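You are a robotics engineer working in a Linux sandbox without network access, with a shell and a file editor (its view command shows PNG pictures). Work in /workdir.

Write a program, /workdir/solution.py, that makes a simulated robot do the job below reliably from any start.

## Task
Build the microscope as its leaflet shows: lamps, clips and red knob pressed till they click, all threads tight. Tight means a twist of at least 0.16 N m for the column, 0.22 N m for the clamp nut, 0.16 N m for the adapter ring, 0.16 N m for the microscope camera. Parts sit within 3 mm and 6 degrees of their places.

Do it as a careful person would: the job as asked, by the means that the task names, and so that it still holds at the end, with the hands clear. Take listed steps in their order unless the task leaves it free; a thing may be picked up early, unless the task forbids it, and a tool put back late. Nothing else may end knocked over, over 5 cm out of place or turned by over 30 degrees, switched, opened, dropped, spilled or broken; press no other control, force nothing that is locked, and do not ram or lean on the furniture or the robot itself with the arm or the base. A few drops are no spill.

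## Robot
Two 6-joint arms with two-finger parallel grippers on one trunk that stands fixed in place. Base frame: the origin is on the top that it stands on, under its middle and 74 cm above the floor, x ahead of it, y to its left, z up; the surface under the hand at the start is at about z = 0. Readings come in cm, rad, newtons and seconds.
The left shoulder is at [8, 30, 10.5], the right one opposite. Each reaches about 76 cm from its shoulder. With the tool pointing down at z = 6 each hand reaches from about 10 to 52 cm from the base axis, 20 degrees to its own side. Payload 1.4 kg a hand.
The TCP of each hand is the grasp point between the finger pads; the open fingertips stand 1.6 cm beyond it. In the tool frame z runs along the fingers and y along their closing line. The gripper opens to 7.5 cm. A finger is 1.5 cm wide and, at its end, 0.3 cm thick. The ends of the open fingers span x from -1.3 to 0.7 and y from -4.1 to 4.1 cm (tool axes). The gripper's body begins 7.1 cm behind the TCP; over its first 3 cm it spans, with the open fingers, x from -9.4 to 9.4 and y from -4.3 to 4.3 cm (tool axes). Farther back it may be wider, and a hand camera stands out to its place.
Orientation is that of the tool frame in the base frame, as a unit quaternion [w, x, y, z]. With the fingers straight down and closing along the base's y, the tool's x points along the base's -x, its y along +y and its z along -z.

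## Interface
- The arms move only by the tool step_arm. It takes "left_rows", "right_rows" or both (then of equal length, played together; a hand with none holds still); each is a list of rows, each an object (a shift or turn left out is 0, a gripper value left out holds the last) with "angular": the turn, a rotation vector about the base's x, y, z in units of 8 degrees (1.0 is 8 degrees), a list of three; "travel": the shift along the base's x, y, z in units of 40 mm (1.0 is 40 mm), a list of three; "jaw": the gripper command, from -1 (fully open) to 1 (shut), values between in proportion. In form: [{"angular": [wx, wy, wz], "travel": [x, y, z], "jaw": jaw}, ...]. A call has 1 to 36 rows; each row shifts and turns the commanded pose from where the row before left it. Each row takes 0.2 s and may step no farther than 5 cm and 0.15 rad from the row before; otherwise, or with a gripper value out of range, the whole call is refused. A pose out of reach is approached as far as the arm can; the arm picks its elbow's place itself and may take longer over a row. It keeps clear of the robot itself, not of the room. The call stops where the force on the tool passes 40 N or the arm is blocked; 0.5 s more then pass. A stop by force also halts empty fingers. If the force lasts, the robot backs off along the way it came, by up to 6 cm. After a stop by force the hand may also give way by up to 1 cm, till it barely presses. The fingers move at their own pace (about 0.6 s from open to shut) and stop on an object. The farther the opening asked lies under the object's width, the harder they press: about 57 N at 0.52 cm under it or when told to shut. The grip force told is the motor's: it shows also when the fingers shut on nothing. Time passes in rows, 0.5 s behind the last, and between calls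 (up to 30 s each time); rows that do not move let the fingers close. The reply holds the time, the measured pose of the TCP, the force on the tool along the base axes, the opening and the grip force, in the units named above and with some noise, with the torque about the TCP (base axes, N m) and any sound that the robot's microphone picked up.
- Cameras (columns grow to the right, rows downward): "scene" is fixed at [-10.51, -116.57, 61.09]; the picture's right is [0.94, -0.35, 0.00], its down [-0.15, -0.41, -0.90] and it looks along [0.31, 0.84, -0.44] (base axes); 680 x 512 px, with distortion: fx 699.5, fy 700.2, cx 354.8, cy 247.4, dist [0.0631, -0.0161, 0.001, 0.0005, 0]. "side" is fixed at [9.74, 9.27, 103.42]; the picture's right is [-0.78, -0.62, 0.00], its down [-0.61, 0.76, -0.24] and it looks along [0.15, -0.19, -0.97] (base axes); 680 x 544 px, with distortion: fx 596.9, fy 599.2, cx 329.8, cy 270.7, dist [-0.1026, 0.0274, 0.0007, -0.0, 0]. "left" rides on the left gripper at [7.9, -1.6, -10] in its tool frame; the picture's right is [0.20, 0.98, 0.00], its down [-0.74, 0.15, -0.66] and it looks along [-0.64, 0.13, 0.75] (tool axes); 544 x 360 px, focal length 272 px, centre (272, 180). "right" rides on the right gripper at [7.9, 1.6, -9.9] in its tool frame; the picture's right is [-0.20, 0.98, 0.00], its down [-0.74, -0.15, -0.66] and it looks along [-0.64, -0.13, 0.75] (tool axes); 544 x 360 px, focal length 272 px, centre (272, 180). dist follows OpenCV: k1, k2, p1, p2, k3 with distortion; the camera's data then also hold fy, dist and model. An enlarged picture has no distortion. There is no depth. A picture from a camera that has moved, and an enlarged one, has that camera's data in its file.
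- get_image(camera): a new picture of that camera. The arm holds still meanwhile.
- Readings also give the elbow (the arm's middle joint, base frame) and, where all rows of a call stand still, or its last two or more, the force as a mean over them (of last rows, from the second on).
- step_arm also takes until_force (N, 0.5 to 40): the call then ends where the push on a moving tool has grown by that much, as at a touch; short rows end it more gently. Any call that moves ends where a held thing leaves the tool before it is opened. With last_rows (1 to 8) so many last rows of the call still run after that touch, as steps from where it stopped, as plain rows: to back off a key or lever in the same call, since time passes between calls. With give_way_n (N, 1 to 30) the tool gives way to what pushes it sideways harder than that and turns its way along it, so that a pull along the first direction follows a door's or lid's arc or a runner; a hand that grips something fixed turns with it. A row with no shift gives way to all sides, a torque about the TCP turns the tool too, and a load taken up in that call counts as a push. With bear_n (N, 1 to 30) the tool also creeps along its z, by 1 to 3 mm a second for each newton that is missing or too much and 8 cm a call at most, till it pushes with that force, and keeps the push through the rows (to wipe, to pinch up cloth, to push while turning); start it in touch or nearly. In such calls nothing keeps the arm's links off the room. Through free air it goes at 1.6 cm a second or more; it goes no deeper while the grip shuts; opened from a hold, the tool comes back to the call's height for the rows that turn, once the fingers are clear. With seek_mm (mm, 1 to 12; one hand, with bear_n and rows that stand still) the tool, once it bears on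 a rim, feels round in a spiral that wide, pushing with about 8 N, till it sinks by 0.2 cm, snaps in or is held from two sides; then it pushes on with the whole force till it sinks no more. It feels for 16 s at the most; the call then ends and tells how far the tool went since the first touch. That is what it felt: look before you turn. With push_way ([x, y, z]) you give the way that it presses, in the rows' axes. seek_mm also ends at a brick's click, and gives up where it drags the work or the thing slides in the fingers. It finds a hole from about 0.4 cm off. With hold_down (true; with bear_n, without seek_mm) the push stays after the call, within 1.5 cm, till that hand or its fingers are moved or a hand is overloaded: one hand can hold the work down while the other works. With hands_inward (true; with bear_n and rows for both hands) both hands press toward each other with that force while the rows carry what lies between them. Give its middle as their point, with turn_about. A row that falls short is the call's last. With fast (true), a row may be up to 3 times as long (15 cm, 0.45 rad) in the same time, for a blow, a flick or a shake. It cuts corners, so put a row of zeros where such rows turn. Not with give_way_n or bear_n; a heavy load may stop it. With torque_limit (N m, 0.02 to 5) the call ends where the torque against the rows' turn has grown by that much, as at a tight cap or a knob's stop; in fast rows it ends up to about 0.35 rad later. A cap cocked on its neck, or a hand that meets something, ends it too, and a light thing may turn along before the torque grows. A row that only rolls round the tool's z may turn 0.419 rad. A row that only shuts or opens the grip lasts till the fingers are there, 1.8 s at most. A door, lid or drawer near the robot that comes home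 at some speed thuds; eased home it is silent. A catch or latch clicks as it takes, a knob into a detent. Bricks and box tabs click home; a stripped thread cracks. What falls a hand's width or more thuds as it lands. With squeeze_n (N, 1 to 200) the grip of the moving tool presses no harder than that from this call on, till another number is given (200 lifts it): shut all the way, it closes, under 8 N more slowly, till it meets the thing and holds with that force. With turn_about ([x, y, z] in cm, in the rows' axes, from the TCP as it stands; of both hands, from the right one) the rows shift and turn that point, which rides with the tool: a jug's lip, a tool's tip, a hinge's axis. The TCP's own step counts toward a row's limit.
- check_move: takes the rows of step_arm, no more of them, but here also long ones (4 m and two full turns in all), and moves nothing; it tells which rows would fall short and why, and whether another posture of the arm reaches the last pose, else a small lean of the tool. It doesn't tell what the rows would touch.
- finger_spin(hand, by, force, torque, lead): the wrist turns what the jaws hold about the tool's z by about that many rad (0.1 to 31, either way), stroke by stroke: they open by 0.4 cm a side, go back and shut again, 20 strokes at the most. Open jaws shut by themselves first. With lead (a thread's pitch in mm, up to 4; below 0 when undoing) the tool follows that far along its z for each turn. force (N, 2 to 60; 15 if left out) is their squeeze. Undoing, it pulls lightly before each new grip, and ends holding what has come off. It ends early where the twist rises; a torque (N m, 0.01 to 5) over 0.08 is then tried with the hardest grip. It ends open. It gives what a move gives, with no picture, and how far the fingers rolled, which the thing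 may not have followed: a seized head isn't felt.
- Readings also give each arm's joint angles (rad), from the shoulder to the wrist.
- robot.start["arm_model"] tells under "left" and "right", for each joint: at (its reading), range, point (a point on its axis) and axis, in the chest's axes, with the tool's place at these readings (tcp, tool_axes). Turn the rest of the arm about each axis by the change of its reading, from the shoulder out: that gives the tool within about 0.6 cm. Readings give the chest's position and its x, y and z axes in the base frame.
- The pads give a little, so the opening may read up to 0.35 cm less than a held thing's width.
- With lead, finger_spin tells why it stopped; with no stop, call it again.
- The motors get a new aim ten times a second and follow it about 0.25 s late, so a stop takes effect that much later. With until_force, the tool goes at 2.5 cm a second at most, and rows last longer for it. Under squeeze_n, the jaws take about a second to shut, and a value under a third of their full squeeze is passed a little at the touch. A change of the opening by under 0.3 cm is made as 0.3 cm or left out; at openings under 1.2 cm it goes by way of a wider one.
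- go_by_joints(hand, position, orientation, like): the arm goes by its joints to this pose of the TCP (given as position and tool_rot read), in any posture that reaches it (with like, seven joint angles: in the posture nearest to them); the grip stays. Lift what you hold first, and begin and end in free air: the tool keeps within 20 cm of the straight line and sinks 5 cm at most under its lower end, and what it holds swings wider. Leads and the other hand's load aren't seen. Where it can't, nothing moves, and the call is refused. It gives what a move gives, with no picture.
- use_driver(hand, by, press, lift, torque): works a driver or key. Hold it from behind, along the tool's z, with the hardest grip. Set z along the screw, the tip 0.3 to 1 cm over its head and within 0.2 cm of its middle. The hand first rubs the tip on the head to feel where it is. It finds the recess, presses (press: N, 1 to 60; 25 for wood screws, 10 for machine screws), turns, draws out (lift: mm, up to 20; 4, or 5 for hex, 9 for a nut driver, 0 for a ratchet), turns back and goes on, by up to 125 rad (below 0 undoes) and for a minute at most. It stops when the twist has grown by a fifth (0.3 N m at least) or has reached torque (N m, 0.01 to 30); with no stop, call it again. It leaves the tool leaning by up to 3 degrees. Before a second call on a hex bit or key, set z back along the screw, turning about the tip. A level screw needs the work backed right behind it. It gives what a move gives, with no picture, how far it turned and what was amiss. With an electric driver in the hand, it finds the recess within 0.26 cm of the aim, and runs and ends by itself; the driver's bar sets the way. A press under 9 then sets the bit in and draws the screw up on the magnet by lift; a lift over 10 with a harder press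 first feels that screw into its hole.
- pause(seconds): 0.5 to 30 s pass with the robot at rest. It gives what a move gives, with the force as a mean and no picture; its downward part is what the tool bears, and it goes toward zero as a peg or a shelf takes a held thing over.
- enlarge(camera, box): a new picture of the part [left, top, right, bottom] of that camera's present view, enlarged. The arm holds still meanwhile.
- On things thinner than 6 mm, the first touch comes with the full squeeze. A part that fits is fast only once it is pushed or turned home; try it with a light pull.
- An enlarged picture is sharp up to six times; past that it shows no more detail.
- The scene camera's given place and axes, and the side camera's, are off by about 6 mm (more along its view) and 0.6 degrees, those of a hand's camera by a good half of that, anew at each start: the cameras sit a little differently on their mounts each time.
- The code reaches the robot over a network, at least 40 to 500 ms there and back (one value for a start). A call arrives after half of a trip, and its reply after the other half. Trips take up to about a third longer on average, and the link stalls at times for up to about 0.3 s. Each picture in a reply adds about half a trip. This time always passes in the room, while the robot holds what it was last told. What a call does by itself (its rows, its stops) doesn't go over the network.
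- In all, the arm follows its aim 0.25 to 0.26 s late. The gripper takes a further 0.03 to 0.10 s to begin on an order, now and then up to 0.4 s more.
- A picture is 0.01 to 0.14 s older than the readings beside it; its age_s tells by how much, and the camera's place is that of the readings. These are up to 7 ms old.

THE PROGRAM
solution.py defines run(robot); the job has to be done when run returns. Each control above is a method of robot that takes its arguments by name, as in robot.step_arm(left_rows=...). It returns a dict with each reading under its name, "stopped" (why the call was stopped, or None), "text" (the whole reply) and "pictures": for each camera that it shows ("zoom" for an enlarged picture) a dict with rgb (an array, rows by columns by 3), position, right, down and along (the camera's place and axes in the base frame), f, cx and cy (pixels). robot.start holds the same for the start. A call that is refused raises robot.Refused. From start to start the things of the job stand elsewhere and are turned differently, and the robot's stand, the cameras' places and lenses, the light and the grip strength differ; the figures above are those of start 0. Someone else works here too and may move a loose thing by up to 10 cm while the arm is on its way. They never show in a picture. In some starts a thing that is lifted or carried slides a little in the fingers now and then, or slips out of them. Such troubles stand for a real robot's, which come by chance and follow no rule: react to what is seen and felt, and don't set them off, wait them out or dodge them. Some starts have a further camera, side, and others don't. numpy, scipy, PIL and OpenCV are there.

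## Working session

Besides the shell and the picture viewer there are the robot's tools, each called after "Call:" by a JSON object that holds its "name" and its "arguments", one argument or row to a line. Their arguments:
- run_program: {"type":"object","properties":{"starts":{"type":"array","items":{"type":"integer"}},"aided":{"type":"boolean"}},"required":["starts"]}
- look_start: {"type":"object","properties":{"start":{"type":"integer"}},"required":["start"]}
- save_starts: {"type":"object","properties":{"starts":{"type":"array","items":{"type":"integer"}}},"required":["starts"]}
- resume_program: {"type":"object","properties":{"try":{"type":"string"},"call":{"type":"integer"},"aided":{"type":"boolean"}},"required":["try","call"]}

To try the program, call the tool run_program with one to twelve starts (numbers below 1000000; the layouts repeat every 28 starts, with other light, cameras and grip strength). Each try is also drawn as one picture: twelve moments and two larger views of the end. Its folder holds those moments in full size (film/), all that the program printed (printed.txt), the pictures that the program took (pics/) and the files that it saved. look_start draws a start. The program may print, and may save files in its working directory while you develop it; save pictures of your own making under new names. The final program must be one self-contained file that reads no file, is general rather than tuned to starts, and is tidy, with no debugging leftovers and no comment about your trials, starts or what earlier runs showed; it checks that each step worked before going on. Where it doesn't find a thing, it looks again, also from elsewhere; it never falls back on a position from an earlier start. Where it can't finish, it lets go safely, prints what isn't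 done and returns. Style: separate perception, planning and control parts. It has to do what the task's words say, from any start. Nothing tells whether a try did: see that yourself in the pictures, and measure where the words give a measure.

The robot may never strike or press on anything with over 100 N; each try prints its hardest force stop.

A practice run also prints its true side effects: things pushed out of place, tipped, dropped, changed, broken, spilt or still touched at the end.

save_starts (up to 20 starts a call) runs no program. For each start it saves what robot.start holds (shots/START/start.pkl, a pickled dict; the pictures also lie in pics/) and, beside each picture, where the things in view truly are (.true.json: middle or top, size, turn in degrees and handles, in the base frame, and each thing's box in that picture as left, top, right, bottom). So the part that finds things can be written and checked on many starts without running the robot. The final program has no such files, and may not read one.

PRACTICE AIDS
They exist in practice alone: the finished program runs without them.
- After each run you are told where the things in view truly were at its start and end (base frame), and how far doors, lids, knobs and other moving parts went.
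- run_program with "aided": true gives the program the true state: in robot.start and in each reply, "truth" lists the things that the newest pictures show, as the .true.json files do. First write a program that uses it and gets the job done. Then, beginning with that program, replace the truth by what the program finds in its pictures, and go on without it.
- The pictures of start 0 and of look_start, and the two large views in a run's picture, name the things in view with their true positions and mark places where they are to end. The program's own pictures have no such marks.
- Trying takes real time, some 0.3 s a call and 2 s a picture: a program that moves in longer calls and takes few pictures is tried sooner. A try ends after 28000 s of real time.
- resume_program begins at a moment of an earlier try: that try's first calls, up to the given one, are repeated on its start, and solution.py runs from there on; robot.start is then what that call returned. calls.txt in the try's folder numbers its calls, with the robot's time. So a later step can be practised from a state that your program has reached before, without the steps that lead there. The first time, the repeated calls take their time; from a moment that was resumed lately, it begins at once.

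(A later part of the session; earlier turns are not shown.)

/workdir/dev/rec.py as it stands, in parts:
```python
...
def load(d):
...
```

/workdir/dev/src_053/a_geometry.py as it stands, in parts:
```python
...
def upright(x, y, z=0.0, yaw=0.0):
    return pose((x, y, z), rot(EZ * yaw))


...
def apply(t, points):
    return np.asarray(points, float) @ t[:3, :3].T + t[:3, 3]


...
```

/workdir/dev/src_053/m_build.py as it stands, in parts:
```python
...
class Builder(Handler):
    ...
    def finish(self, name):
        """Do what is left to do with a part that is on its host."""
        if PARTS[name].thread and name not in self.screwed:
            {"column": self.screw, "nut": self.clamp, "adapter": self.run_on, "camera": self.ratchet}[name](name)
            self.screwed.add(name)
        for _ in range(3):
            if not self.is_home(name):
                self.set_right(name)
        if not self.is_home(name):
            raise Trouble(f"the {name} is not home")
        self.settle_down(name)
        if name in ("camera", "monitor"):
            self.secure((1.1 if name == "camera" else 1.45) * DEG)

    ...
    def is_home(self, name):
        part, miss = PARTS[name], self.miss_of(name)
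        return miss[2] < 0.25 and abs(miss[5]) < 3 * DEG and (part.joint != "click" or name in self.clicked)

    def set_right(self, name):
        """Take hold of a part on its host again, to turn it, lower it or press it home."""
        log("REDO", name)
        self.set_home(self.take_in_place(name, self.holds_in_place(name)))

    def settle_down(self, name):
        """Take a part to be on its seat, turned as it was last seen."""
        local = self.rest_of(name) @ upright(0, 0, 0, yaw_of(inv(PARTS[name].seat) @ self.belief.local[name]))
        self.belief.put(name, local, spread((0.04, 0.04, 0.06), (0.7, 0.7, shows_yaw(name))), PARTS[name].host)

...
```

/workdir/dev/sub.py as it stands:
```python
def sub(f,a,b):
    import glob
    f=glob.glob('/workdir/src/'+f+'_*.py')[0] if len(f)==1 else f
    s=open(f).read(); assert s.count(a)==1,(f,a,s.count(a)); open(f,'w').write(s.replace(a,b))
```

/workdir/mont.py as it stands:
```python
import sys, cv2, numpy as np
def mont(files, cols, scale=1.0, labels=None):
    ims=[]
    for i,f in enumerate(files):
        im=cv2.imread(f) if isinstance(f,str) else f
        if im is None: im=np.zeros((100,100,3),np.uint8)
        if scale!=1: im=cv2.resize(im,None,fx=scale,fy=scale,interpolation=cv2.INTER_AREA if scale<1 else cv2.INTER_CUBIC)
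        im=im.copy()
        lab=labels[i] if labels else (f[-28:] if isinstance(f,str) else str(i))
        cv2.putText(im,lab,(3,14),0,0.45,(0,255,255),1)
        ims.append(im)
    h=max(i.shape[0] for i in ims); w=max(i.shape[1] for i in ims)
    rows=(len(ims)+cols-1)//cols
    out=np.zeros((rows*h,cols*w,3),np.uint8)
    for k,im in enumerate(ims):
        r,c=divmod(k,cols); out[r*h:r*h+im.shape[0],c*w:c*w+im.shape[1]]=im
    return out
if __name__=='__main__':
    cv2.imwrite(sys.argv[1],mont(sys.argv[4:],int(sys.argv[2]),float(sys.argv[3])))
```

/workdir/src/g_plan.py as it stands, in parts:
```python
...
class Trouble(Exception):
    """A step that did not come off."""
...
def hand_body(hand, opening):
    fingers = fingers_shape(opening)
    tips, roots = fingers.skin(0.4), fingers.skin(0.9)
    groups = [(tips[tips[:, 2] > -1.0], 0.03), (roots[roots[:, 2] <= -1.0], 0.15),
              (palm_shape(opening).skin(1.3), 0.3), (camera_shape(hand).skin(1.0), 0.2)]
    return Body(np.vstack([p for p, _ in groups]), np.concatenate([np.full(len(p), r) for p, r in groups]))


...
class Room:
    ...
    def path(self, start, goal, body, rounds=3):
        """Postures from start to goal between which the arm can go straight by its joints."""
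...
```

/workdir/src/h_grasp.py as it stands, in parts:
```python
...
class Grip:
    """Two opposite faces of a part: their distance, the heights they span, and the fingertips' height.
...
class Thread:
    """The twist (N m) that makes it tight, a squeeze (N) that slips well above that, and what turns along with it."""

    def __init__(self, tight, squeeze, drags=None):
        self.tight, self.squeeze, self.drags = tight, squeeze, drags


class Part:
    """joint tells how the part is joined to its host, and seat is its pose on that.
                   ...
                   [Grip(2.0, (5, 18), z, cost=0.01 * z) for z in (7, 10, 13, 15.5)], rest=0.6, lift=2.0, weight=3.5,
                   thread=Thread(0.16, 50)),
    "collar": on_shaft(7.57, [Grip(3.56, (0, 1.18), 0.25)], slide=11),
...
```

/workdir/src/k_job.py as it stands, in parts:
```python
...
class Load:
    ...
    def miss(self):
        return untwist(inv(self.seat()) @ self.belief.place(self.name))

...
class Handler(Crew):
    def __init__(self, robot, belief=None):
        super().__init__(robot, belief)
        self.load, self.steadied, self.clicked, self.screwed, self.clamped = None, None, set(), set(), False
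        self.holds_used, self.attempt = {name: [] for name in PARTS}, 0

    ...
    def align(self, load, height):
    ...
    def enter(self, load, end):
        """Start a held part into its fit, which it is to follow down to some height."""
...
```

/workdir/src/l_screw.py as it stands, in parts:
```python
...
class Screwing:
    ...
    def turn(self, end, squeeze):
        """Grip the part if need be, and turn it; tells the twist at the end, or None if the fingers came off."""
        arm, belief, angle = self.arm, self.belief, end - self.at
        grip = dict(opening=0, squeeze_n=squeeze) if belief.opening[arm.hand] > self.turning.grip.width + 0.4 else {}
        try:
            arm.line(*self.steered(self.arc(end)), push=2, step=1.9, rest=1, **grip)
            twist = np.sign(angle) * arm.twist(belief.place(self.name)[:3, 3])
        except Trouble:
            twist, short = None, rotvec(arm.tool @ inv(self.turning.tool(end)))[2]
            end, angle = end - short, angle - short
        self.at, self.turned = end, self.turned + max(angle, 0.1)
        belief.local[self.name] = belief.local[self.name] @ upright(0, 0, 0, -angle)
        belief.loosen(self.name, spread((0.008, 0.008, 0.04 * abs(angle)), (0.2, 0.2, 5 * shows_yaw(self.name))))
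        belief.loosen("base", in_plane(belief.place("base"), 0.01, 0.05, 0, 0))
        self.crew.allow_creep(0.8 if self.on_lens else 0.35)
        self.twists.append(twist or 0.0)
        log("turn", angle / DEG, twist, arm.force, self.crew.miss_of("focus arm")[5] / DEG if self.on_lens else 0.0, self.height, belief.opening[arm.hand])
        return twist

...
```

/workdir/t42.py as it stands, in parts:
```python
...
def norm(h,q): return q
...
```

```bash
cd /workdir && cat dev/probe.py dev/devrun.py dev/smoke.py dev/build.py; cat t14.py; cat dev/sub.py
```

```text
import sys; sys.path.insert(0,'/workdir/dev')
from devrun import *
def run(robot):
    b=Builder(start(robot)); guard(b,b.build)
"""dev only: logging, overlays, checkpoints"""
import sys,os,time,pickle,traceback; sys.path[:0]=['/workdir/dev','/workdir/src']
from rec import Rec
from m_build import *
np.set_printoptions(suppress=True,precision=2,linewidth=200)
class D: pass
def log(*w):
    D.f.write(f'{D.rec.n-1+D.n0} '+' '.join('%.2f'%x if isinstance(x,float) else str(x) for x in w)+'\n'); D.f.flush()
def overlay(eyes,view,name,fit):
    view.dev=getattr(view,'dev',[]); sh=shape_of(name)
    o=Outline(view,sh,fit.place,eyes.belief.things([name]),300) if fit.count else None
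    if o is not None and len(o.points):
        px=view.project(apply(fit.place,o.points)); D.rec.note(n=view.n,name=name,camera=view.camera,place=fit.place,share=fit.share,tools={h:(eyes.belief.place(h+" fingers"),eyes.belief.opening[h]) for h in SIDE},px=px.astype(np.float32),ok=np.abs(o.match(px,2*fit.tolerance))<fit.tolerance)
def start(robot,n0=0):
    D.rec=Rec(robot); D.f=open('log.txt','w'); D.t0=time.time(); D.n0=n0
    for m in list(sys.modules.values()):
        if getattr(m,'__file__',None) and '/workdir/src/' in m.__file__: m.log=log; m.checkpoint=keep
    om,ov=Eyes.measure,Eyes.view
    def view(s,*a):
        v=ov(s,*a); v.n=D.rec.n-1; return v
    def measure(s,v,name,*a,**k):
        f=om(s,v,name,*a,**k)
        if f.count: log('   fit',v.hand[0],name,f.count,'%.2f/%.1f'%(f.share,f.surprise),'' if f.sound else 'BAD'); overlay(s,v,name,f)
        return f
    Eyes.view,Eyes.measure=view,measure
    return D.rec
def save(b,tag,**kw):
    pickle.dump(dict(belief=b.belief,weights={h:a.weight for h,a in b.arms.items()},arms={h:(a.aim,a.trim) for h,a in b.arms.items()},attrs={k:v for k,v in vars(b).items() if k not in('robot','belief','eyes','arms') and not callable(v)},call=D.rec.n-1+D.n0,**kw),open(f'state_{tag}.pkl','wb')); log('SAVED',tag,'wall %d cpu %d'%(time.time()-D.t0,time.process_time()))
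def keep(b,tag):
    save(b,tag if tag!='trouble' else 'trouble%d'%(D.rec.n-1+D.n0))
    D.bad=getattr(D,'bad',0)+1 if tag=='trouble' else 0
    if D.bad>3 or time.time()-D.t0>getattr(D,'limit',7200): raise RuntimeError('cut off')
def resume(robot,run,tag,call=None):
    """belief from a checkpoint; robot.start is the reply of that call"""
    import glob
    d=sorted(glob.glob('/workdir/runs/'+(run.replace('.','_start') if '.' in run else run+'*')))[-1]
    S=pickle.load(open(f'{d}/state_{tag}.pkl','rb')); S['call']=call or S['call']; open('n0','w').write(str(S['call']))
    S['belief'].lost=getattr(S['belief'],'lost',set()); S['attrs'].setdefault('sought',{})
    robot=start(robot,S['call']); b=Builder(robot,S['belief'])
    for k,v in S.get('attrs',{}).items(): setattr(b,k,v)
    for h,(aim,trim) in S.get('arms',{}).items(): b.arms[h].aim,b.arms[h].trim=aim,trim
    for h,w in S.get('weights',{}).items(): b.arms[h].weight=w
    if b.load:
        l=b.load; old=l.grip; l.part=PARTS[l.name]; l.grip=l.planned.grip=min(l.part.grips,key=lambda g:abs(g.width-old.width)+abs(g.tip-old.tip)+np.abs(np.subtract(g.at,old.at)).sum())
    return robot,b,b.belief,S
def heard(r): return [l for l in r['text'].split('\n') if not l.startswith(('left_','right_','time','chest','left joints','right joints','stops so'))]
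def guard(b,f):
    try: f()
    except Exception as e:
        save(b,'crash'); tb=traceback.extract_tb(e.__traceback__); print('CRASH',D.rec.n-1+D.n0,repr(e),[f'{os.path.basename(t.filename)[:1]}:{t.name}:{t.lineno}' for t in tb[1:]])
def replay_aims(b,run,call):
    """bring the arms' aims from the checkpoint that `run` began with up to its call `call`"""
    import glob; from rec import load
    d=sorted(glob.glob('/workdir/runs/'+(run.replace('.','_start') if '.' in run else run+'*')))[-1]; n0=int(open(d+'/n0').read()); open('n0','w').write(str(call)); D.n0=call
    for n,name,kw,r in load(d):
        if name!='step_arm' or n+n0>call: continue
        for h,a in b.arms.items():
            for w in kw.get(h+'_rows',[]): a.aim=pose(a.aim[:3,3]+4*np.array(w.get('travel',[0,0,0])),rot(np.array(w.get('angular',[0,0,0]))*8*DEG)@a.aim[:3,:3])
            if r['stopped'] and h+'_rows' in kw: a.aim=chain(h,np.delete(r[h+'_joint angles'],2))[0]
"""python dev/smoke.py LAYOUT... [-v]: the whole job on a kinematic robot without eyes"""
import sys,time,traceback,resource; sys.path[:0]=['/workdir','/workdir/dev','/workdir/src']
from t3 import world
from fake import Fake
import m_build; from m_build import *
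np.set_printoptions(suppress=True,precision=2,linewidth=200)
V='-v' in sys.argv
class Rob(Fake):
    n=0; width={}
    def rep(s):
        r=dict(s.start,time=s.t,stopped=None,pictures={},text='heard: snap')
        for h in SIDE:
            q=joints_for(h,s.T[h]); r[h+'_joint angles']=np.insert(q,2,0); r[h+'_finger_gap']=s.g[h] or s.width.get(h,0)
        s.n+=1; return r
class F: sound=True; count=100; share=1
class Vw:
    def __init__(s,h): s.hand=h
def run(n):
    rob=Rob(n); b=Builder(rob); B=b.belief; W=world(n); out=[]
    def log(*w):
        l=' '.join('%.1f'%x if isinstance(x,float) else str(x) for x in w)
        if V and w[0] not in('remeasured','aligned','lowered','at grasp','in hand','width','let go'): print(rob.n,l,flush=True)
        if w[0] in('TROUBLE','DETOUR'): out.append(l[:60] if w[0]=='TROUBLE' else 'D:'+b.load.name[:6]+('h' if w[-1] else 't'))
    for m in list(sys.modules.values()):
        if '/src/' in (getattr(m,'__file__','') or ''): m.log=log
    E=b.eyes; E.picture=lambda h:Vw(h); E.close_up=lambda h,*a:Vw(h); E.measure_fingers=lambda v:0; E.measure_all=lambda v:{}
    def measure(v,name,least=0):
        E.seen.add(B.root(name)); B.cov[B.slots[name],B.slots[name]]*=0.01; return F
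    E.measure=measure
    def search(v,name,*a):
        if rob.n<8: return False
        B.put(name,W.local[name],spread(.1,1)); return True
    E.search=search
    so=b.shut_on
    def shut_on(name,t,sq): rob.width[t.hand]=t.grip.width-.1; so(name,t,sq)
    b.shut_on=shut_on
    ot=Screwing.__dict__.get('_turn') or Screwing.turn; Screwing._turn=ot
    def turn(s,end,sq):
        rob.width[s.arm.hand]=s.turning.grip.width-.1; Arm.twist=lambda a,p:0.5 if s.height<0 and (not s.on_lens or b.busy) else .03
        r=ot(s,end,sq); B.local[s.name][2,3]=max(B.local[s.name][2,3]-.2,PARTS[s.name].seat[2,3]-.06); return r
    Screwing.turn=turn
    sec=b.secure
    def secure(w):
        for k,y in zip(ARMS,(-6,-9,-9.5) if 'camera' not in b.done else (2,2,2)): B.local[k]=PARTS[k].seat@upright(0,0,0,y*DEG)
        sd=b.swing
        def swing(name,yaw=0):
            sd(name,yaw)
            if 'camera' in b.done:
                for k in ARMS: B.local[k]=PARTS[k].seat
        b.swing=swing; sec(w); b.swing=sd
    b.secure=secure
    t0=time.process_time()
    try: b.build(); end='OK'
    except Trouble as e: end='FAIL '+str(e)
    except Exception: end='CRASH '+traceback.format_exc()[-900:]
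    print(n,end,len(b.done),'calls',rob.n,'cpu %d'%(time.process_time()-t0),'rss %d'%(resource.getrusage(0).ru_maxrss/1e3),out[:12],flush=True)
for n in [int(a) for a in sys.argv[1:] if a.isdigit()]: run(n)
"""python dev/build.py [OUT]: join src/*.py into one file without the logging"""
import ast,glob,re,sys
out=[]
for f in sorted(glob.glob('/workdir/src/[a-z]_*.py')):
    s=open(f).read(); L=s.split('\n'); drop=set()
    for n in ast.walk(ast.parse(s)):
        kill=(isinstance(n,ast.Expr) and isinstance(n.value,ast.Call) and getattr(n.value.func,'id','') in('log','checkpoint')
              or isinstance(n,ast.FunctionDef) and n.name in('log','checkpoint')
              or isinstance(n,ast.Assign) and getattr(n.targets[0],'id','')=='SHOW'
              or isinstance(n,ast.ImportFrom) and re.match('[a-z]_',n.module))
        if kill: drop|=set(range(n.lineno-1,n.end_lineno))
    out.append('\n'.join(l for i,l in enumerate(L) if i not in drop).strip('\n'))
head=open('/workdir/src/HEAD.txt').read().strip('\n')
s=re.sub(r'\n{4,}','\n\n\n',head+'\n\n'+'\n\n\n'.join(out)+'\n')
s=s.replace('def __init__(self, robot, belief=None):','def __init__(self, robot):').replace('super().__init__(robot, belief)','super().__init__(robot)').replace('belief or Belief()','Belief()')
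ast.parse(s); assert 'SHOW' not in s and not re.search(r'(?<![.\w])log\(',s)
open(sys.argv[1] if len(sys.argv)>1 else '/workdir/solution.py','w').write(s); print(len(s.split('\n')),'lines')
import sys,glob; sys.path.insert(0,'dev')
from devrun import *
from fake import Fake
def offline(run,tag='crash'):
    d=sorted(glob.glob('/workdir/runs/'+(run.replace('.','_start') if '.' in run else run+'*')))[-1]; S=pickle.load(open(f'{d}/state_{tag}.pkl','rb'))
    S['belief'].lost=getattr(S['belief'],'lost',set()); S['attrs'].setdefault('sought',{})
    b=Builder(Fake(0)); b.belief=b.eyes.belief=S['belief']
    for k,v in S['attrs'].items(): setattr(b,k,v)
    for h,a in b.arms.items(): a.belief=b.belief; a.error=b.belief.errors[h]
    return b,b.belief
if __name__=='__main__':
    b,B=offline('026'); l=b.load; room=b.room('left'); body=room.body()
    place=upright(16,2,0,-60*DEG); q=joints_for('left',shifted(place@l.hold,3*EZ)); q0=b.arms['left'].joints
    print(q0,q,room.clearance(q0,body),room.clearance(q,body),b.room('left',other_arm=False).clearance(q,body), b.arms['right'].tool[:3,3],knuckle_out('left',q))
    for s in np.linspace(0,1,11): print('%.1f'%room.clearance(q0+s*(q-q0),body),end=' ')
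    print([(n,B.place(n)[:3,3].round()) for n in B.names() if B.parent[n] is None])
    t=time.time()
    try: print(len(room.path(q0,q,body)))
    except NoWay: print('no')
    print(time.time()-t)
def sub(f,a,b):
    import glob
    f=glob.glob('/workdir/src/'+f+'_*.py')[0] if len(f)==1 else f
    s=open(f).read(); assert s.count(a)==1,(f,a,s.count(a)); open(f,'w').write(s.replace(a,b))
```

```bash
cd /workdir && for d in runs/053_start* ; do echo -n "$d "; awk '/SAVED knob/{f=1} /SAVED plate/{f=0} f && /(lowered|nudged|wiggled|let go|END plate)/' $d/log.txt | tr -s ' ' | cut -c1-70 | tr '\n' ';' | cut -c1-420; echo; done; cat dev/lg.py | head -40
```

```text
runs/053_start23 161 lowered 0.50 [ 0.06 0.18 0.64 0.64 -0.11 0.02] [-0.1 0.2 0.7];164 let go [ 0.06 0.18 0.64 0.64 -0.11 0.02];166 END plate [-0.06 0.05 0. 0.09 -0.37 -0. ];

runs/053_start24 104 lowered 0.50 [0.06 0.02 0.78 0.06 0.02 0. ] [ 0. -0.3 2.3];105 nudged [-0.04 0.08 0.79 -0.07 -0.15 0.38] [-0.54 -0.51 5.1 ];106 wiggled [-0.03 0.29 0.71 0.49 -0.08 0.24] [ 0. -1.2 3.2];120 lowered 0.50 [ 0.04 0.11 0.85 0.3 -0.03 0.01] [0.4 1. 0.8];121 nudged [ 0. 0.02 0.81 0.35 -0.05 0.01] [0.26 0.73 4.54];122 wiggled [-0.14 0.36 0.71 1.24 0.55 0.16] [ 0.4 -0.4 2.3];134 lowered 0.50 [ 0.02 0.02 0.72 -0.05 0.05 -0

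runs/053_start25 113 lowered 0.50 [ 0.09 0.01 0.68 -0.05 -0.19 0.06] [ 0.9 -0.5 2.7];114 lowered 0.50 [ 0.09 0.01 0.68 -0.05 -0.19 0.06] [ 0.8 -1.7 4.4];117 let go [ 0.09 0.01 0.68 -0.05 -0.19 0.06];119 END plate [-0.1 -0.02 -0.03 0.08 -0.12 0. ];

runs/053_start28 117 lowered 0.50 [ 0.13 0.1 0.72 0.16 -0.09 -0.05] [0.3 0.8 0.2];118 nudged [ 0.14 0.17 0.67 0.47 0.21 -0.04] [0.75 1.39 3.16];119 lowered 0.50 [ 0.26 0.19 0.75 0.51 0.11 -0.2 ] [2.2 2.1 0.5];122 let go [ 0.26 0.19 0.75 0.51 0.11 -0.2 ];124 END plate [-0.08 0.04 -0.03 0.16 -0.22 -0. ];

runs/053_start29 104 lowered 0.50 [-0.16 0.34 0.76 0.94 0.16 0.23] [ 0.4 -0.9 0.6];105 nudged [-0.13 0.32 0.72 0.86 0.21 0.18] [-0.29 0.74 4.01];106 wiggled [-0.24 0.24 0.66 0.74 0.31 0.43] [ 0.9 -0.7 2.4];107 lowered 0.50 [-0.12 0.42 0.74 1.03 0.19 0.16] [1.1 3.5 0.5];110 let go [-0.12 0.42 0.74 1.03 0.19 0.16];112 END plate [-0.01 0.08 0.11 1.87 2.33 -0.02];

runs/053_start30 129 lowered 0.50 [ 0.14 0. 0.96 -0.23 -0.7 0.09] [0.4 0.5 0.5];130 nudged [-0.18 0.03 0.55 -0.23 0.02 0.06] [-1.66 0.16 2.72];133 let go [-0.18 0.03 0.55 -0.23 0.02 0.06];135 END plate [-0.03 -0.01 -0.02 0.06 -0.11 0. ];

runs/053_start42 109 lowered 0.50 [ 0.01 0.01 0.59 -0.35 -0.08 -0.18] [0.4 1. 1.6];112 let go [ 0.01 0.01 0.59 -0.35 -0.08 -0.18];114 END plate [ 0.01 0. -0.02 0.07 -0.01 -0. ];

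runs/053_start43 107 lowered 0.50 [ 0.03 -0.05 0.57 -0.4 -0.19 0.02] [ 0.1 -0.4 2.4];110 let go [ 0.03 -0.05 0.57 -0.4 -0.19 0.02];112 END plate [-0.01 0. -0.08 -0.01 -0.54 -0. ];

runs/053_start44 105 lowered 0.50 [-0.15 0.16 0.74 0.67 0.31 0.02] [-0.7 -0.4 0.6];106 nudged [-0.09 0.19 0.65 0.86 0.17 -0.06] [ 0.48 -0.17 5.48];109 let go [-0.09 0.19 0.65 0.86 0.17 -0.06];111 END plate [-0.02 0.03 0.02 0.1 -0.11 0. ];

runs/053_start47 100 lowered 0.50 [ 0.01 -0.05 0.52 0.34 -0.13 -0.35] [0.5 0.4 0.7];103 let go [ 0.01 -0.05 0.52 0.34 -0.13 -0.35];105 END plate [ 0.03 0.04 -0. 0.16 -0.04 -0. ];

runs/053_start54 100 lowered 0.50 [-0.22 0.22 0.86 0.44 0.33 0.07] [1.2 1.2 0.9];101 nudged [-0.22 0.15 0.82 0.41 0.55 -0.15] [ 0. -0.04 4.92];102 wiggled [-0.31 0.18 0.86 0.51 0.86 -0.1 ] [-0.2 -0.8 4.8];112 lowered 0.50 [-0.19 0.11 0.85 0.33 0.32 -0.01] [-0.3 0.7 1.8];113 nudged [-0.23 0.04 0.72 0.37 0.66 -0. ] [-0.42 0.65 6.02];114 wiggled [-0.39 0.09 0.71 0.44 1.1 0.07] [1.4 0.8 4.6];124 lowered 0.50 [-0.1 0.13 0.87 0.21 0.26 0.1

runs/053_start55 101 lowered 0.50 [ 0.05 -0.02 0.71 0.38 0. -0.08] [2. 2.1 1.9];102 nudged [ 0.06 -0.03 0.67 0.43 -0.09 -0.04] [-0.07 -0.34 4.36];103 lowered 0.50 [ 0.03 0.02 0.72 0.53 -0.04 -0.04] [-2.1 -2.2 -1.5];106 let go [ 0.03 0.02 0.72 0.53 -0.04 -0.04];108 END plate [ 0.04 -0.06 0.08 0.11 -0.37 -0. ];

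"""python dev/lg.py RUN[_startS] [from to] [-a|-q] [-g REGEX]: log with fits folded (only doubtful ones unless -a)"""
import sys,glob,re
V=sys.argv[1:]; G=None
if '-g' in V: i=V.index('-g'); G=V[i+1]; del V[i:i+2]
def rundir(r): return sorted(glob.glob('/workdir/runs/'+(r.replace('.','_start') if '.' in r else r+'*')))[-1]
d=rundir(V[0]); A=[a for a in V[1:] if a[0]!='-']
a,b=(int(A[0]),int(A[1])) if A else (0,1e9); buf=''
for l in open(d+'/log.txt'):
    w=l.split()
    if not w[0].isdigit() or not a<=int(w[0])<=b or G and not re.search(G,l): continue
    if w[1]=='fit':
        if '-a' in V or 'BAD' in l and '-q' not in V: buf+=' | '+w[0]+' '.join(w[2:]).replace('BAD','X')
    else:
        if buf: print('  ',buf[:500]); buf=''
        print(re.sub(r'(?<![\d.])(-?)0\.',r'\1.',' '.join(w))[:260])
if buf: print('  ',buf[:500])
```

```bash
cd /workdir && ls runs/053_start29 | head -50; cat dev/ends.py; python dev/ends.py 046 053 | head -40; grep -n "plate\|STAGE" src/c_kit.py src/e_belief.py
```

```text
calls.txt
film
film.png
im
log.txt
pics
printed.txt
rec.pkl
solution.py
state_adapter.pkl
state_camera.pkl
state_clip 1.pkl
state_clip 2.pkl
state_collar.pkl
state_column.pkl
state_focus arm.pkl
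state_knob.pkl
state_lamp 1.pkl
state_lamp 2.pkl
state_lamp bracket.pkl
state_lens.pkl
state_monitor.pkl
state_nut.pkl
state_plate.pkl
state_ring light.pkl
state_screen bracket.pkl
state_spacer.pkl
state_trouble172.pkl
state_trouble570.pkl
state_trouble575.pkl
state_washer.pkl
"""python dev/ends.py GLOB...: spread of END and let-go misses per part"""
import sys,glob,re,collections,numpy as np
np.set_printoptions(suppress=True,precision=2,linewidth=200)
E=collections.defaultdict(list)
for g in sys.argv[1:]:
  for d in sorted(glob.glob('/workdir/runs/'+g+'*')):
    for l in open(d+'/log.txt'):
        m=re.match(r'(\d+) END (.*?) \[(.*)\]',l)
        if m: E[m[2].rstrip(' 12')].append((np.array(m[3].split(),float),d[-11:].replace('_start','.').strip('/')+':'+m[1]))
for k,v in E.items():
    A=np.array([a for a,_ in v]); r=np.hypot(A[:,0],A[:,1]); t=np.hypot(A[:,3],A[:,4])
    print('%-15s n%3d lat med %.2f top'%(k,len(A),np.median(r)),np.sort(r)[-3:],v[r.argmax()][1],'z',np.sort(A[:,2])[[0,len(A)//2,-2,-1]],'tilt',np.sort(t)[[len(A)//2,-2,-1]],'yaw',np.sort(abs(A[:,5]))[-3:])
knob            n 23 lat med 0.05 top [0.09 0.12 0.16] 053.23:119 z [-0.09  0.02  0.21  0.36] tilt [0.45 1.6  1.63] yaw [0.01 0.01 0.01]
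plate           n 22 lat med 0.06 top [0.1  0.11 0.28] 053.54:260 z [-0.08 -0.01  0.11  0.13] tilt [0.26 2.72 2.99] yaw [0.   0.02 0.03]
clip            n 45 lat med 0.03 top [0.06 0.07 0.08] 053.23:198 z [-0.09 -0.05  0.11  0.11] tilt [0.73 5.26 5.35] yaw [2.03 2.19 5.23]
lamp            n 40 lat med 0.03 top [0.07 0.08 0.08] 046.20:265 z [-0.03  0.    0.14  0.15] tilt [0.19 2.44 2.44] yaw [1.02 1.12 1.64]
column          n 21 lat med 0.04 top [0.08 0.12 0.2 ] 053.54:504 z [-0.07  0.53  0.62  0.63] tilt [0.18 0.36 0.44] yaw [0. 0. 0.]
collar          n 19 lat med 0.03 top [0.04 0.05 0.05] 046.20:490 z [-0.04  0.01  0.07  0.11] tilt [0.77 1.07 1.16] yaw [0. 0. 0.]
lamp bracket    n 19 lat med 0.03 top [0.06 0.06 0.1 ] 053.54:594 z [-0.12 -0.02  0.09  0.09] tilt [0.99 1.32 2.18] yaw [1.35 1.93 2.54]
spacer          n 19 lat med 0.04 top [0.07 0.09 0.1 ] 046.17:452 z [0.03 0.15 0.16 0.19] tilt [0.9  1.25 1.27] yaw [0.01 0.01 0.01]
ring light      n 19 lat med 0.10 top [0.17 0.25 0.4 ] 053.30:558 z [-0.04  0.    0.04  0.06] tilt [0.23 0.62 1.13] yaw [0. 0. 0.]
focus arm       n 19 lat med 0.07 top [0.1  0.11 0.13] 053.25:518 z [-0.08  0.07  0.14  0.18] tilt [0.44 0.76 0.8 ] yaw [0.44 0.5  0.5 ]
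screen bracket  n 19 lat med 0.11 top [0.14 0.15 0.17] 046.17:547 z [-0.07  0.07  0.16  0.16] tilt [1.73 3.08 3.52] yaw [0.56 1.05 1.11]
washer          n 19 lat med 0.04 top [0.09 0.1  0.12] 053.23:666 z [-0.2  -0.08  0.11  0.21] tilt [1.38 2.31 2.35] yaw [0.01 0.02 0.02]
nut             n 19 lat med 0.04 top [0.07 0.07 0.07] 046.12:661 z [0.7  0.76 0.81 0.81] tilt [0.29 0.56 0.78] yaw [0. 0. 0.]
lens            n 18 lat med 0.10 top [0.18 0.23 0.25] 046.13:847 z [0.03 0.1  0.13 0.16] tilt [0.72 1.58 1.61] yaw [0.01 0.01 0.01]
adapter         n 17 lat med 0.05 top [0.08 0.11 0.21] 053.54:1009 z [0.23 0.27 0.33 0.34] tilt [0.43 1.5  2.48] yaw [0.   0.01 0.01]
camera          n 17 lat med 0.05 top [0.07 0.07 0.08] 053.42:969 z [0.24 0.29 0.31 0.32] tilt [0.41 0.65 1.24] yaw [0.   0.   0.01]
monitor         n 17 lat med 0.05 top [0.11 0.11 0.12] 053.28:1285 z [-0.2  -0.12 -0.04 -0.04] tilt [0.83 1.92 2.14] yaw [0.55 0.95 1.1 ]
src/c_kit.py:8:COLUMN_AT, STAGE_AT, KNOB_AT = (0.0, 7.5), (0.0, -2.5), (5.8, -8.5)
src/c_kit.py:17:        tube(3.05, 3.57, (2.0, 2.3), SLATE, STAGE_AT, 0.14),
src/c_kit.py:28:    "plate": Shape(rod(2.99, (0, 0.56), BLACK)),
src/c_kit.py:75:    "plate": upright(*TRAY_PLATE, 1.5), "washer": upright(*TRAY_WASHER, 1.5), "column": upright(*TRAY_COLUMN, 0.6),
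```

```bash
cd /workdir && cat > e8.py <<'EOF'
import sys; sys.path.insert(0,'dev')
from sub import sub
sub('h','''    "plate": Part("loose", "base", (*STAGE_AT, 2.0), 0.5, [Grip(5.98, (0, 0.56), -0.1), Grip(5.98, (0, 0.56), 0.25, cost=2)],
                  slide=0.5, lift=0.3),''','''    "plate": Part("loose", "base", (*STAGE_AT, 2.0), 0.5,
                  [Grip(5.98, (0, 0.56), z, cost=cost) for z, cost in ((-0.1, 0), (0.25, 2), (0.42, 4))], slide=0.5, lift=0.3),''')
sub('h','''        self.thread, self.snap = thread, snap
''','''        self.thread, self.snap, self.is_poised = thread, snap, slide >= depth
''')
sub('k','''    def slide_down(self, load, end):''','''    def poise(self, load):
        """Hold a part that is let go above its fit true, with the fingertips just clear of the rim."""
        tips = apply(load.hold, hand_body(load.hand, round(load.grip.width, 1)).points)[:, 2].min()
        self.align(load, load.part.depth - min(tips, 0) + 0.2)

    def slide_down(self, load, end):''')
sub('k','''        if part.joint == "loose" and load.miss()[2] > load.slide + 0.15:
''','''        if part.is_poised:
            self.poise(load)
        elif part.joint == "loose" and load.miss()[2] > load.slide + 0.15:
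''')
sub('k','''        self.enter(load, load.slide if load.part.joint == "loose" else load.part.rest - 0.1)
''','''        if not load.part.is_poised:
            self.enter(load, load.slide if load.part.joint == "loose" else load.part.rest - 0.1)
''')
sub('m','''        return miss[2] < 0.25 and abs(miss[5]) < 3 * DEG and (part.joint != "click" or name in self.clicked)
''','''        return (np.linalg.norm(miss[:3]) if part.is_poised else miss[2]) < 0.25 and abs(miss[5]) < 3 * DEG and (
            part.joint != "click" or name in self.clicked)
''')
EOF
python e8.py; python dev/lg.py 053.54 395 520 -q | cut -c1-150 | head -120
```

```text
395 let go [ .09 -.03 .02 .03 -.76 .05]
397 END lamp 2 [ .02 -.04 -.03 -.34 -.37 .08]
397 SAVED lamp 2 wall 778 cpu 108
399 TAKE column right 28.00 96.00 15.50 (0, 0)
406 at grasp [ .04 -.03 .07 -.13 .08 .17]
407 width 1.90 2.00
409 in hand True [ .1 -.24 -.07 -.51 -.35 .07] force [ 2.5 -.2 .2]
413 remeasured right 1 [-.36 .8 3.22 1.66 .87 -.02]
416 remeasured left 1 [-.23 .51 3.22 1.6 .67 -.03]
422 aligned [-.04 -.15 1.85 -.08 .03 .1 ]
427 aligned [ .05 .12 2.11 .34 -.02 -.14]
431 aligned [ .06 .05 1.88 -.06 -.13 .03]
432 lowered .57 [ .04 .03 .61 -.28 -.2 -.05] [ 1.6 -.1 -.1]
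435 let go [ .04 .03 .61 -.28 -.2 -.05]
437 END column [-.04 .05 .57 -.21 -.01 . ]
437 TURN column right 49.00 144.00 13
446 turn 144.00 .02 [-.1 -1.6 . ] .00 .56 1.90
449 turn 144.00 .01 [ . -1.2 -.3] .00 .55 1.90
452 turn 144.00 .03 [ 1.2 -.3 1. ] .00 .55 1.93
455 turn 144.00 .04 [1.3 1.2 1. ] .00 .55 1.90
458 turn 144.00 .00 [ .3 -.9 1.5] .00 .55 1.93
461 turn 144.00 .03 [ .7 -1.4 1.9] .00 .55 1.90
464 turn 144.00 -.02 [ . -1.9 .3] .00 .55 1.90
467 turn 144.00 -.01 [ .5 -.2 .5] .00 .55 1.93
470 turn 144.00 -.01 [2.5 2.6 1.5] .00 .55 1.90
473 turn 144.00 .25 [ .1 -2.9 -.3] .00 .55 1.90
476 turn 25.00 .26 [ 2.1 -1.3 .8] .00 .55 1.90
479 turn 144.00 .27 [-.4 -2.1 1.8] .00 .55 1.90
482 turn 25.00 .24 [-.6 -.7 .8] .00 .55 1.90
485 REDO column
488 TAKE column left 35.00 228.00 13 (0, 0)
493 at grasp [-.01 .1 .03 -.03 -.25 .02]
494 width 1.93 2.00
496 remeasured left 1 [ .27 .33 .16 2.34 -1.56 .05]
499 remeasured right 1 [ .11 .15 .19 1.48 -.99 .14]
502 let go [ .11 .15 .19 1.48 -.99 .14]
504 END column [ .15 .13 .63 -.12 -.1 -. ]
504 REDO column
506 TAKE column right 28.00 336.00 15.50 (0, 0)
512 at grasp [ .08 .02 .07 -.05 .15 .18]
513 width 1.90 2.00
515 remeasured right 1 [-.18 .06 .32 .65 .76 -.25]
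518 remeasured left 1 [-.25 .08 .43 .4 .49 -.39]
```

```bash
cd /workdir && python dev/lg.py 053.54 437 452 -a | cut -c1-420; python dev/lg.py 053.54 482 486 -a | cut -c1-420; python dev/lg.py 053.54 518 545 -q | cut -c1-150; python dev/ov.py 053.54 447 451 484 504
```

```text
    | 437l column 217 0.81/0.8 | 437r column 227 0.90/1.0
437 END column [-.04 .05 .57 -.21 -.01 . ]
437 TURN column right 49.00 144.00 13
    | 441r column 176 0.93/0.5 | 442r column 236 0.97/0.6 | 445r lamp 1 128 0.95/1.3 | 445r column 227 0.97/1.8
446 turn 144.00 .02 [-.1 -1.6 . ] .00 .56 1.90
    | 448r lamp 1 123 0.95/1.0 | 448r column 214 0.92/1.1
449 turn 144.00 .01 [ . -1.2 -.3] .00 .55 1.90
    | 451r lamp 1 143 0.90/0.9 | 451r column 226 0.99/0.5
452 turn 144.00 .03 [ 1.2 -.3 1. ] .00 .55 1.93
482 turn 25.00 .24 [-.6 -.7 .8] .00 .55 1.90
    | 484r column 230 0.95/0.9
485 REDO column
518 remeasured left 1 [-.25 .08 .43 .4 .49 -.39]
521 let go [-.25 .08 .43 .4 .49 -.39]
523 END column [ . .02 -.07 -.12 .23 . ]
523 SAVED column wall 1003 cpu 131
525 TAKE collar right 35.00 72.00 .25 (0, 0)
533 at grasp [-.5 .16 .24 -.55 -1.01 -.06]
534 width 3.35 3.56
536 in hand True [-.27 -.78 .06 -1.21 .66 -.28] force [-.4 -2.9 -.8]
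539 remeasured right 1 [-.12 -.09 16.43 -.05 .1 .06]
542 remeasured left 0 [-.1 -.05 16.41 -.02 .11 .05]
```

View /workdir/v/a.png

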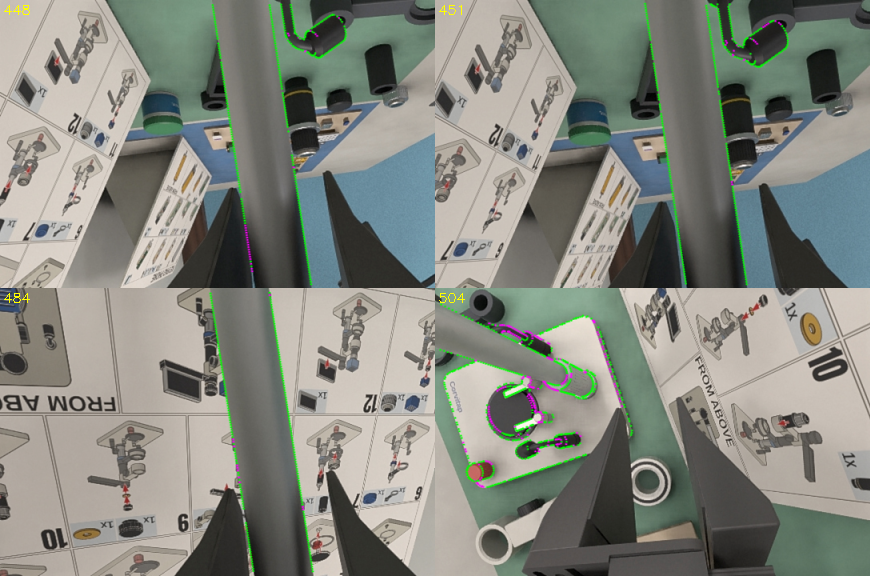

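```bash
cd /workdir && cat > e8.py <<'EOF'
import sys; sys.path.insert(0,'dev')
from sub import sub
sub('h','''    """The twist (N m) that makes it tight, a squeeze (N) that slips well above that, and what turns along with it."""

    def __init__(self, tight, squeeze, drags=None):
        self.tight, self.squeeze, self.drags = tight, squeeze, drags
''','''    """The twist (N m) that makes it tight, a squeeze (N) that slips well above that, and what turns along with it.

    The pitch is given where the hand's camera can't see the part go down."""

    def __init__(self, tight, squeeze, drags=None, pitch=0.0):
        self.tight, self.squeeze, self.drags, self.pitch = tight, squeeze, drags, pitch
''')
sub('h','thread=Thread(0.16, 50)),','thread=Thread(0.16, 50, pitch=0.15)),')
sub('l','''        belief.local[self.name] = belief.local[self.name] @ upright(0, 0, 0, -angle)
''','''        descent = min(self.thread.pitch * angle / (2 * np.pi), max(self.height, 0))
        belief.local[self.name] = belief.local[self.name] @ upright(0, 0, -descent, -angle)
''')
sub('m','''        if PARTS[name].thread and name not in self.screwed:
            {"column": self.screw, "nut": self.clamp, "adapter": self.run_on, "camera": self.ratchet}[name](name)
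            self.screwed.add(name)
        for _ in range(3):
            if not self.is_home(name):
                self.set_right(name)
        if not self.is_home(name):
            raise Trouble(f"the {name} is not home")
        self.settle_down(name)
''','''        if PARTS[name].thread and name not in self.homed:
            {"column": self.screw, "nut": self.clamp, "adapter": self.run_on, "camera": self.ratchet}[name](name)
        for _ in range(0 if PARTS[name].thread else 3):
            if not self.is_home(name):
                self.set_right(name)
        if not self.is_home(name):
            raise Trouble(f"the {name} is not home")
        self.homed.add(name)
        self.settle_down(name)
''')
sub('k','self.clicked, self.screwed, self.clamped','self.clicked, self.homed, self.clamped')
sub('dev/devrun.py',"    for k,v in S.get('attrs',{}).items(): setattr(b,k,v)\n","    for k,v in S.get('attrs',{}).items(): setattr(b,k.replace('screwed','homed'),v)\n")
sub('t14.py',"setattr(b,k,v)","setattr(b,k.replace('screwed','homed'),v)")
EOF
python e8.py; grep -n screwed src/*.py; python dev/lg.py 053.54 1005 1075 | cut -c1-260 | head -40;  python dev/lg.py 053.54 1150 1420 -q | cut -c1-100 | awk 'NR%1==0' | grep -v "^[0-9]* turn 1[0-9][0-9]" | tr '\n' ';' | cut -c1-4500
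```

```text
src/h_grasp.py:67:    screwed; from slide it may go the rest of the way by itself.  The first lead of its way down is a loose fit.
1007 let go [-.05 -.1 .25 .36 -.07 -.11]
    | 1008l lens 44 0.32/0.7 X | 1009r lens 268 0.38/1.2 X
1009 END adapter [ .21 .03 .34 -1.15 2.2 . ]
1009 TURN adapter right 49.00 126.00 .25
    | 1013r lens 180 0.26/0.5 X | 1013r spacer 33 0.52/0.4 X | 1013r adapter 144 0.42/2.1 X | 1014r lens 226 0.27/1.5 X | 1014r adapter 300 0.42/2.4 X | 1014r adapter 300 0.65/1.4 X | 1016l spacer 18 0.67/0.6 X | 1016l adapter 125 0.23/0.8 X | 1016l collar 19 
1017 TROUBLE the adapter is not where it should be
1017 SAVED trouble1017 wall 2528 cpu 222
    | 1021l clip 1 53 0.62/0.5 X | 1022l plate 86 0.57/1.2 X | 1022l clip 1 106 0.54/0.7 X | 1024r column 16 0.88/0.3 X | 1024r lamp bracket 72 0.55/0.9 X | 1024r lens 139 0.51/2.0 X | 1024r adapter 128 0.36/1.6 X | 1024r collar 20 0.90/0.8 X | 1025r lens 190 
1034 TURN adapter right 49.00 126.00 .25
    | 1036r spacer 19 0.79/0.6 X | 1036r adapter 178 0.65/2.5 X | 1037r washer 79 0.59/1.2 X
1041 turn 126.00 .02 [.7 .6 2.4] -3.73 .25 3.50
1044 turn 126.00 .01 [-.2 -3.3 .5] -2.16 .18 3.48
    | 1046r focus arm 22 0.95/2.3 X
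1047 turn 126.00 .01 [ .1 -1.4 .9] -.98 .18 3.50
    | 1049r lens 245 0.42/3.5 X
1050 turn 126.00 .02 [ .8 -2.8 -.2] -3.18 .03 3.50
    | 1052r lens 207 0.49/4.0 X
1053 turn 126.00 .00 [ 1.1 -3.3 -.6] -3.87 -.01 3.45
1056 turn 126.00 -.03 [ 2.4 -3.7 -.2] -3.84 .11 3.45
    | 1058r lens 237 0.41/3.7 X
1059 turn 126.00 -.01 [ 3.7 -.9 1.9] -4.79 .08 3.45
    | 1061r lens 183 0.58/1.5 X
1062 turn 126.00 -.07 [ 2.8 -.2 .6] -4.87 -.04 3.40
    | 1064r lens 152 0.58/2.8 X
1065 turn 126.00 -.03 [ 3.4 -2.4 . ] -4.62 -.06 3.42
    | 1067r focus arm 183 0.43/0.9 X | 1067r lens 169 0.19/2.5 X | 1067r adapter 300 0.31/1.4 X
1068 SAVED adapter wall 2761 cpu 235
1070 TAKE camera right 35.00 180.00 2.80 (0, 0)
1075 at grasp [-.04 -.04 -.07 -.07 -.08 -.24]
1157 at grasp [ .03 -.02 .02 -.1 -.02 .02];1158 width 4.33 4.40;1159 turn 9.60 .09 [1.4 . 2.8] -.48 -.05 4.78;1160 turn 9.60 -.02 [-2.3 .2 -.5] -.48 -.05 4.78;1161 turn 9.60 .07 [.6 . 3. ] -.48 -.05 4.78;1162 turn 9.60 .10 [3.4 . 3.6] -.48 -.05 4.78;1163 turn 9.60 .05 [ 1.3 -1.1 3. ] -.48 -.05 4.78;1164 turn 9.60 .07 [1.1 . 2.5] -.48 -.05 4.78;1165 turn 9.60 .07 [-.3 -2.3 1. ] -.48 -.05 4.78;1166 turn 9.60 .07 [ .3 -1.5 .6] -.48 -.05 4.78;1167 turn 9.60 .04 [ 1.2 -1.8 .8] -.48 -.05 4.78;1168 turn 9.60 .05 [ .5 -2.2 .6] -.48 -.05 4.78;1171 turn -96.00 .03 [-3.9 .1 -.7] -.48 -.05 4.78;1172 width 4.35 4.40;1173 turn 9.60 .00 [-1.5 -.9 -.4] -.48 -.05 4.78;1174 turn 9.60 .08 [1.7 .6 3.6] -.48 -.05 4.78;1175 turn 9.60 .08 [ 1.4 -.3 2.4] -.48 -.05 4.78;1176 turn 9.60 .12 [ 1. -1.2 2.2] -.48 -.05 4.78;1177 turn 9.60 .12 [ 1.4 -1.2 4.8] -.48 -.05 4.78;1178 turn 9.60 .05 [1.5 .4 3.6] -.48 -.05 4.78;1179 turn 9.60 .07 [ .3 -.2 1.6] -.48 -.05 4.78;1180 turn 9.60 .08 [ .6 -1.9 1.9] -.48 -.05 4.78;1181 turn 9.60 .03 [ .2 -.9 1.6] -.48 -.05 4.78;1182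 turn 9.60 .05 [ 1.3 -1.4 .8] -.48 -.05 4.78;1185 turn -96.00 .06 [-.6 -.2 2. ] -.48 -.05 4.78;1186 width 4.35 4.40;1187 turn 9.60 .06 [1. . 3.2] -.48 -.05 4.78;1188 turn 9.60 .08 [ 1.1 -.7 2.4] -.48 -.05 4.78;1189 turn 9.60 .05 [ 1.1 -.1 2.8] -.48 -.05 4.78;1190 turn 9.60 .06 [ .4 -.9 1.6] -.48 -.05 4.78;1191 turn 9.60 .13 [-.3 -3.2 -.4] -.48 -.05 4.78;1192 turn 9.60 .10 [2. 1.4 4.3] -.48 -.05 4.78;1193 turn 9.60 .06 [ .1 -1.4 1.2] -.48 -.05 4.78;1194 turn 9.60 .04 [ . -.8 .9] -.48 -.05 4.78;1195 turn 9.60 .02 [ .6 -.3 .8] -.48 -.05 4.78;1196 turn 9.60 .03 [ .2 -.7 .2] -.48 -.05 4.78;1199 turn -96.00 .04 [-1.9 . .7] -.48 -.05 4.78;1200 width 4.33 4.40;1201 turn 9.60 .08 [1. .2 3.2] -.48 -.05 4.78;1202 turn 9.60 .13 [2.2 .3 3.6] -.48 -.05 4.78;1203 turn 9.60 .09 [ .9 -.3 2.5] -.48 -.05 4.78;1204 turn 9.60 .13 [3.6 1.2 3.6] -.48 -.05 4.78;1205 turn 9.60 .06 [ 1.2 -.8 3.4] -.48 -.05 4.78;1206 turn 9.60 .06 [-.1 -2.4 .1] -.48 -.05 4.78;1207 turn 9.60 .04 [-.4 -.9 .9] -.48 -.05 4.78;1208 turn 9.60 .06 [-.3 -.1 1.4] -.48 -.05 4.78;1209 turn 9.60 .06 [ .8 -1.4 1.2] -.48 -.05 4.78;1210 turn 9.60 .04 [ .8 -1.1 1.5] -.48 -.05 4.78;1213 turn -96.00 -.00 [-1.9 .1 .6] -.48 -.05 4.78;1214 width 4.30 4.40;1215 turn 9.60 .08 [1. .1 3.7] -.48 -.05 4.78;1216 turn 9.60 .05 [ 1.8 -.3 3. ] -.48 -.05 4.78;1217 turn 9.60 .05 [ 1.1 -.1 3.3] -.48 -.05 4.78;1218 turn 9.60 .12 [.2 .3 3.3] -.48 -.05 4.78;1219 turn 9.60 .05 [1.7 .5 2.9] -.48 -.05 4.78;1220 turn 9.60 .09 [ 1.4 -.6 2.4] -.48 -.05 4.78;1221 turn 9.60 .02 [ .8 -1.7 1.1] -.48 -.05 4.78;1222 turn 9.60 .07 [ .2 -.8 .7] -.48 -.05 4.78;1223 turn 9.60 .02 [ 1.6 -1. .2] -.48 -.05 4.78;1224 turn 9.60 .06 [ .7 -1.4 .8] -.48 -.05 4.78;1227 turn -96.00 .07 [-2.4 -.1 .5] -.48 -.05 4.78;1228 width 4.30 4.40;1229 turn 9.60 .12 [ 3. -1.4 4.9] -.48 -.05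 4.78;1230 turn 9.60 .08 [ 1.7 -.5 2.7] -.48 -.05 4.78;1231 turn 9.60 .08 [ 1.3 -.4 1.8] -.48 -.05 4.78;1232 turn 9.60 .02 [ .6 -.7 2.6] -.48 -.05 4.78;1233 turn 9.60 .06 [ . -.7 1.9] -.48 -.05 4.78;1234 turn 9.60 .07 [ .8 -.1 3.6] -.48 -.05 4.78;1235 turn 9.60 .02 [ .4 -.7 .9] -.48 -.05 4.78;1236 turn 9.60 .09 [-.4 -.4 1. ] -.48 -.05 4.78;1237 turn 9.60 .10 [-.5 -1.7 -.3] -.48 -.05 4.78;1238 turn 9.60 .09 [ 2.6 -1.4 .2] -.48 -.05 4.78;1241 turn -96.00 .08 [-1.3 -.6 1.3] -.48 -.05 4.78;1242 width 4.30 4.40;1243 turn 9.60 .06 [.3 .9 1.7] -.48 -.05 4.78;1244 turn 9.60 .11 [ 3.2 -.1 4.8] -.48 -.05 4.78;1245 turn 9.60 .11 [ 1.5 -.7 2.7] -.48 -.05 4.78;1246 turn 9.60 .07 [ 1.9 -.1 3.5] -.48 -.05 4.78;1247 turn 9.60 .12 [ .6 -1. 4.1] -.48 -.05 4.78;1248 turn 9.60 .06 [.5 .5 2.5] -.48 -.05 4.78;1249 turn 9.60 .11 [ .4 -1.4 .2] -.48 -.05 4.78;1250 turn 9.60 .02 [ .6 -1.3 1.3] -.48 -.05 4.78;1251 turn 9.60 .07 [-.1 -.4 .9] -.48 -.05 4.78;1252 turn 9.60 .10 [ .6 -3.9 .3] -.48 -.05 4.78;1255 turn -96.00 .02 [-.1 -.3 2.2] -.48 -.05 4.78;1256 width 4.30 4.40;1257 turn 9.60 .12 [ 3.4 -.5 4.6] -.48 -.05 4.78;1258 turn 9.60 .09 [ 1.3 -.1 1.7] -.48 -.05 4.78;1259 turn 9.60 .08 [ .9 -.7 2.7] -.48 -.05 4.78;1260 turn 9.60 .04 [1. .7 3.1] -.48 -.05 4.78;1261 turn 9.60 .11 [ 1.8 -.1 2.7] -.48 -.05 4.78;1262 turn 9.60 .04 [1.3 . 1.8] -.48 -.05 4.78;1263 turn 9.60 .08 [ .3 -2.3 .4] -.48 -.05 4.78;1264 turn 9.60 .07 [1.1 . .6] -.48 -.05 4.78;1265 turn 9.60 .02 [ .6 -1. .7] -.48 -.05 4.78;1266 turn 9.60 -.04 [.7 2.2 2.9] -.48 -.05 4.78;1269 turn -96.00 .04 [-.9 .9 1. ] -.48 -.05 4.78;1270 width 4.33 4.40;1271 turn 9.60 .05 [-.3 .1 1.5] -.48 -.
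```

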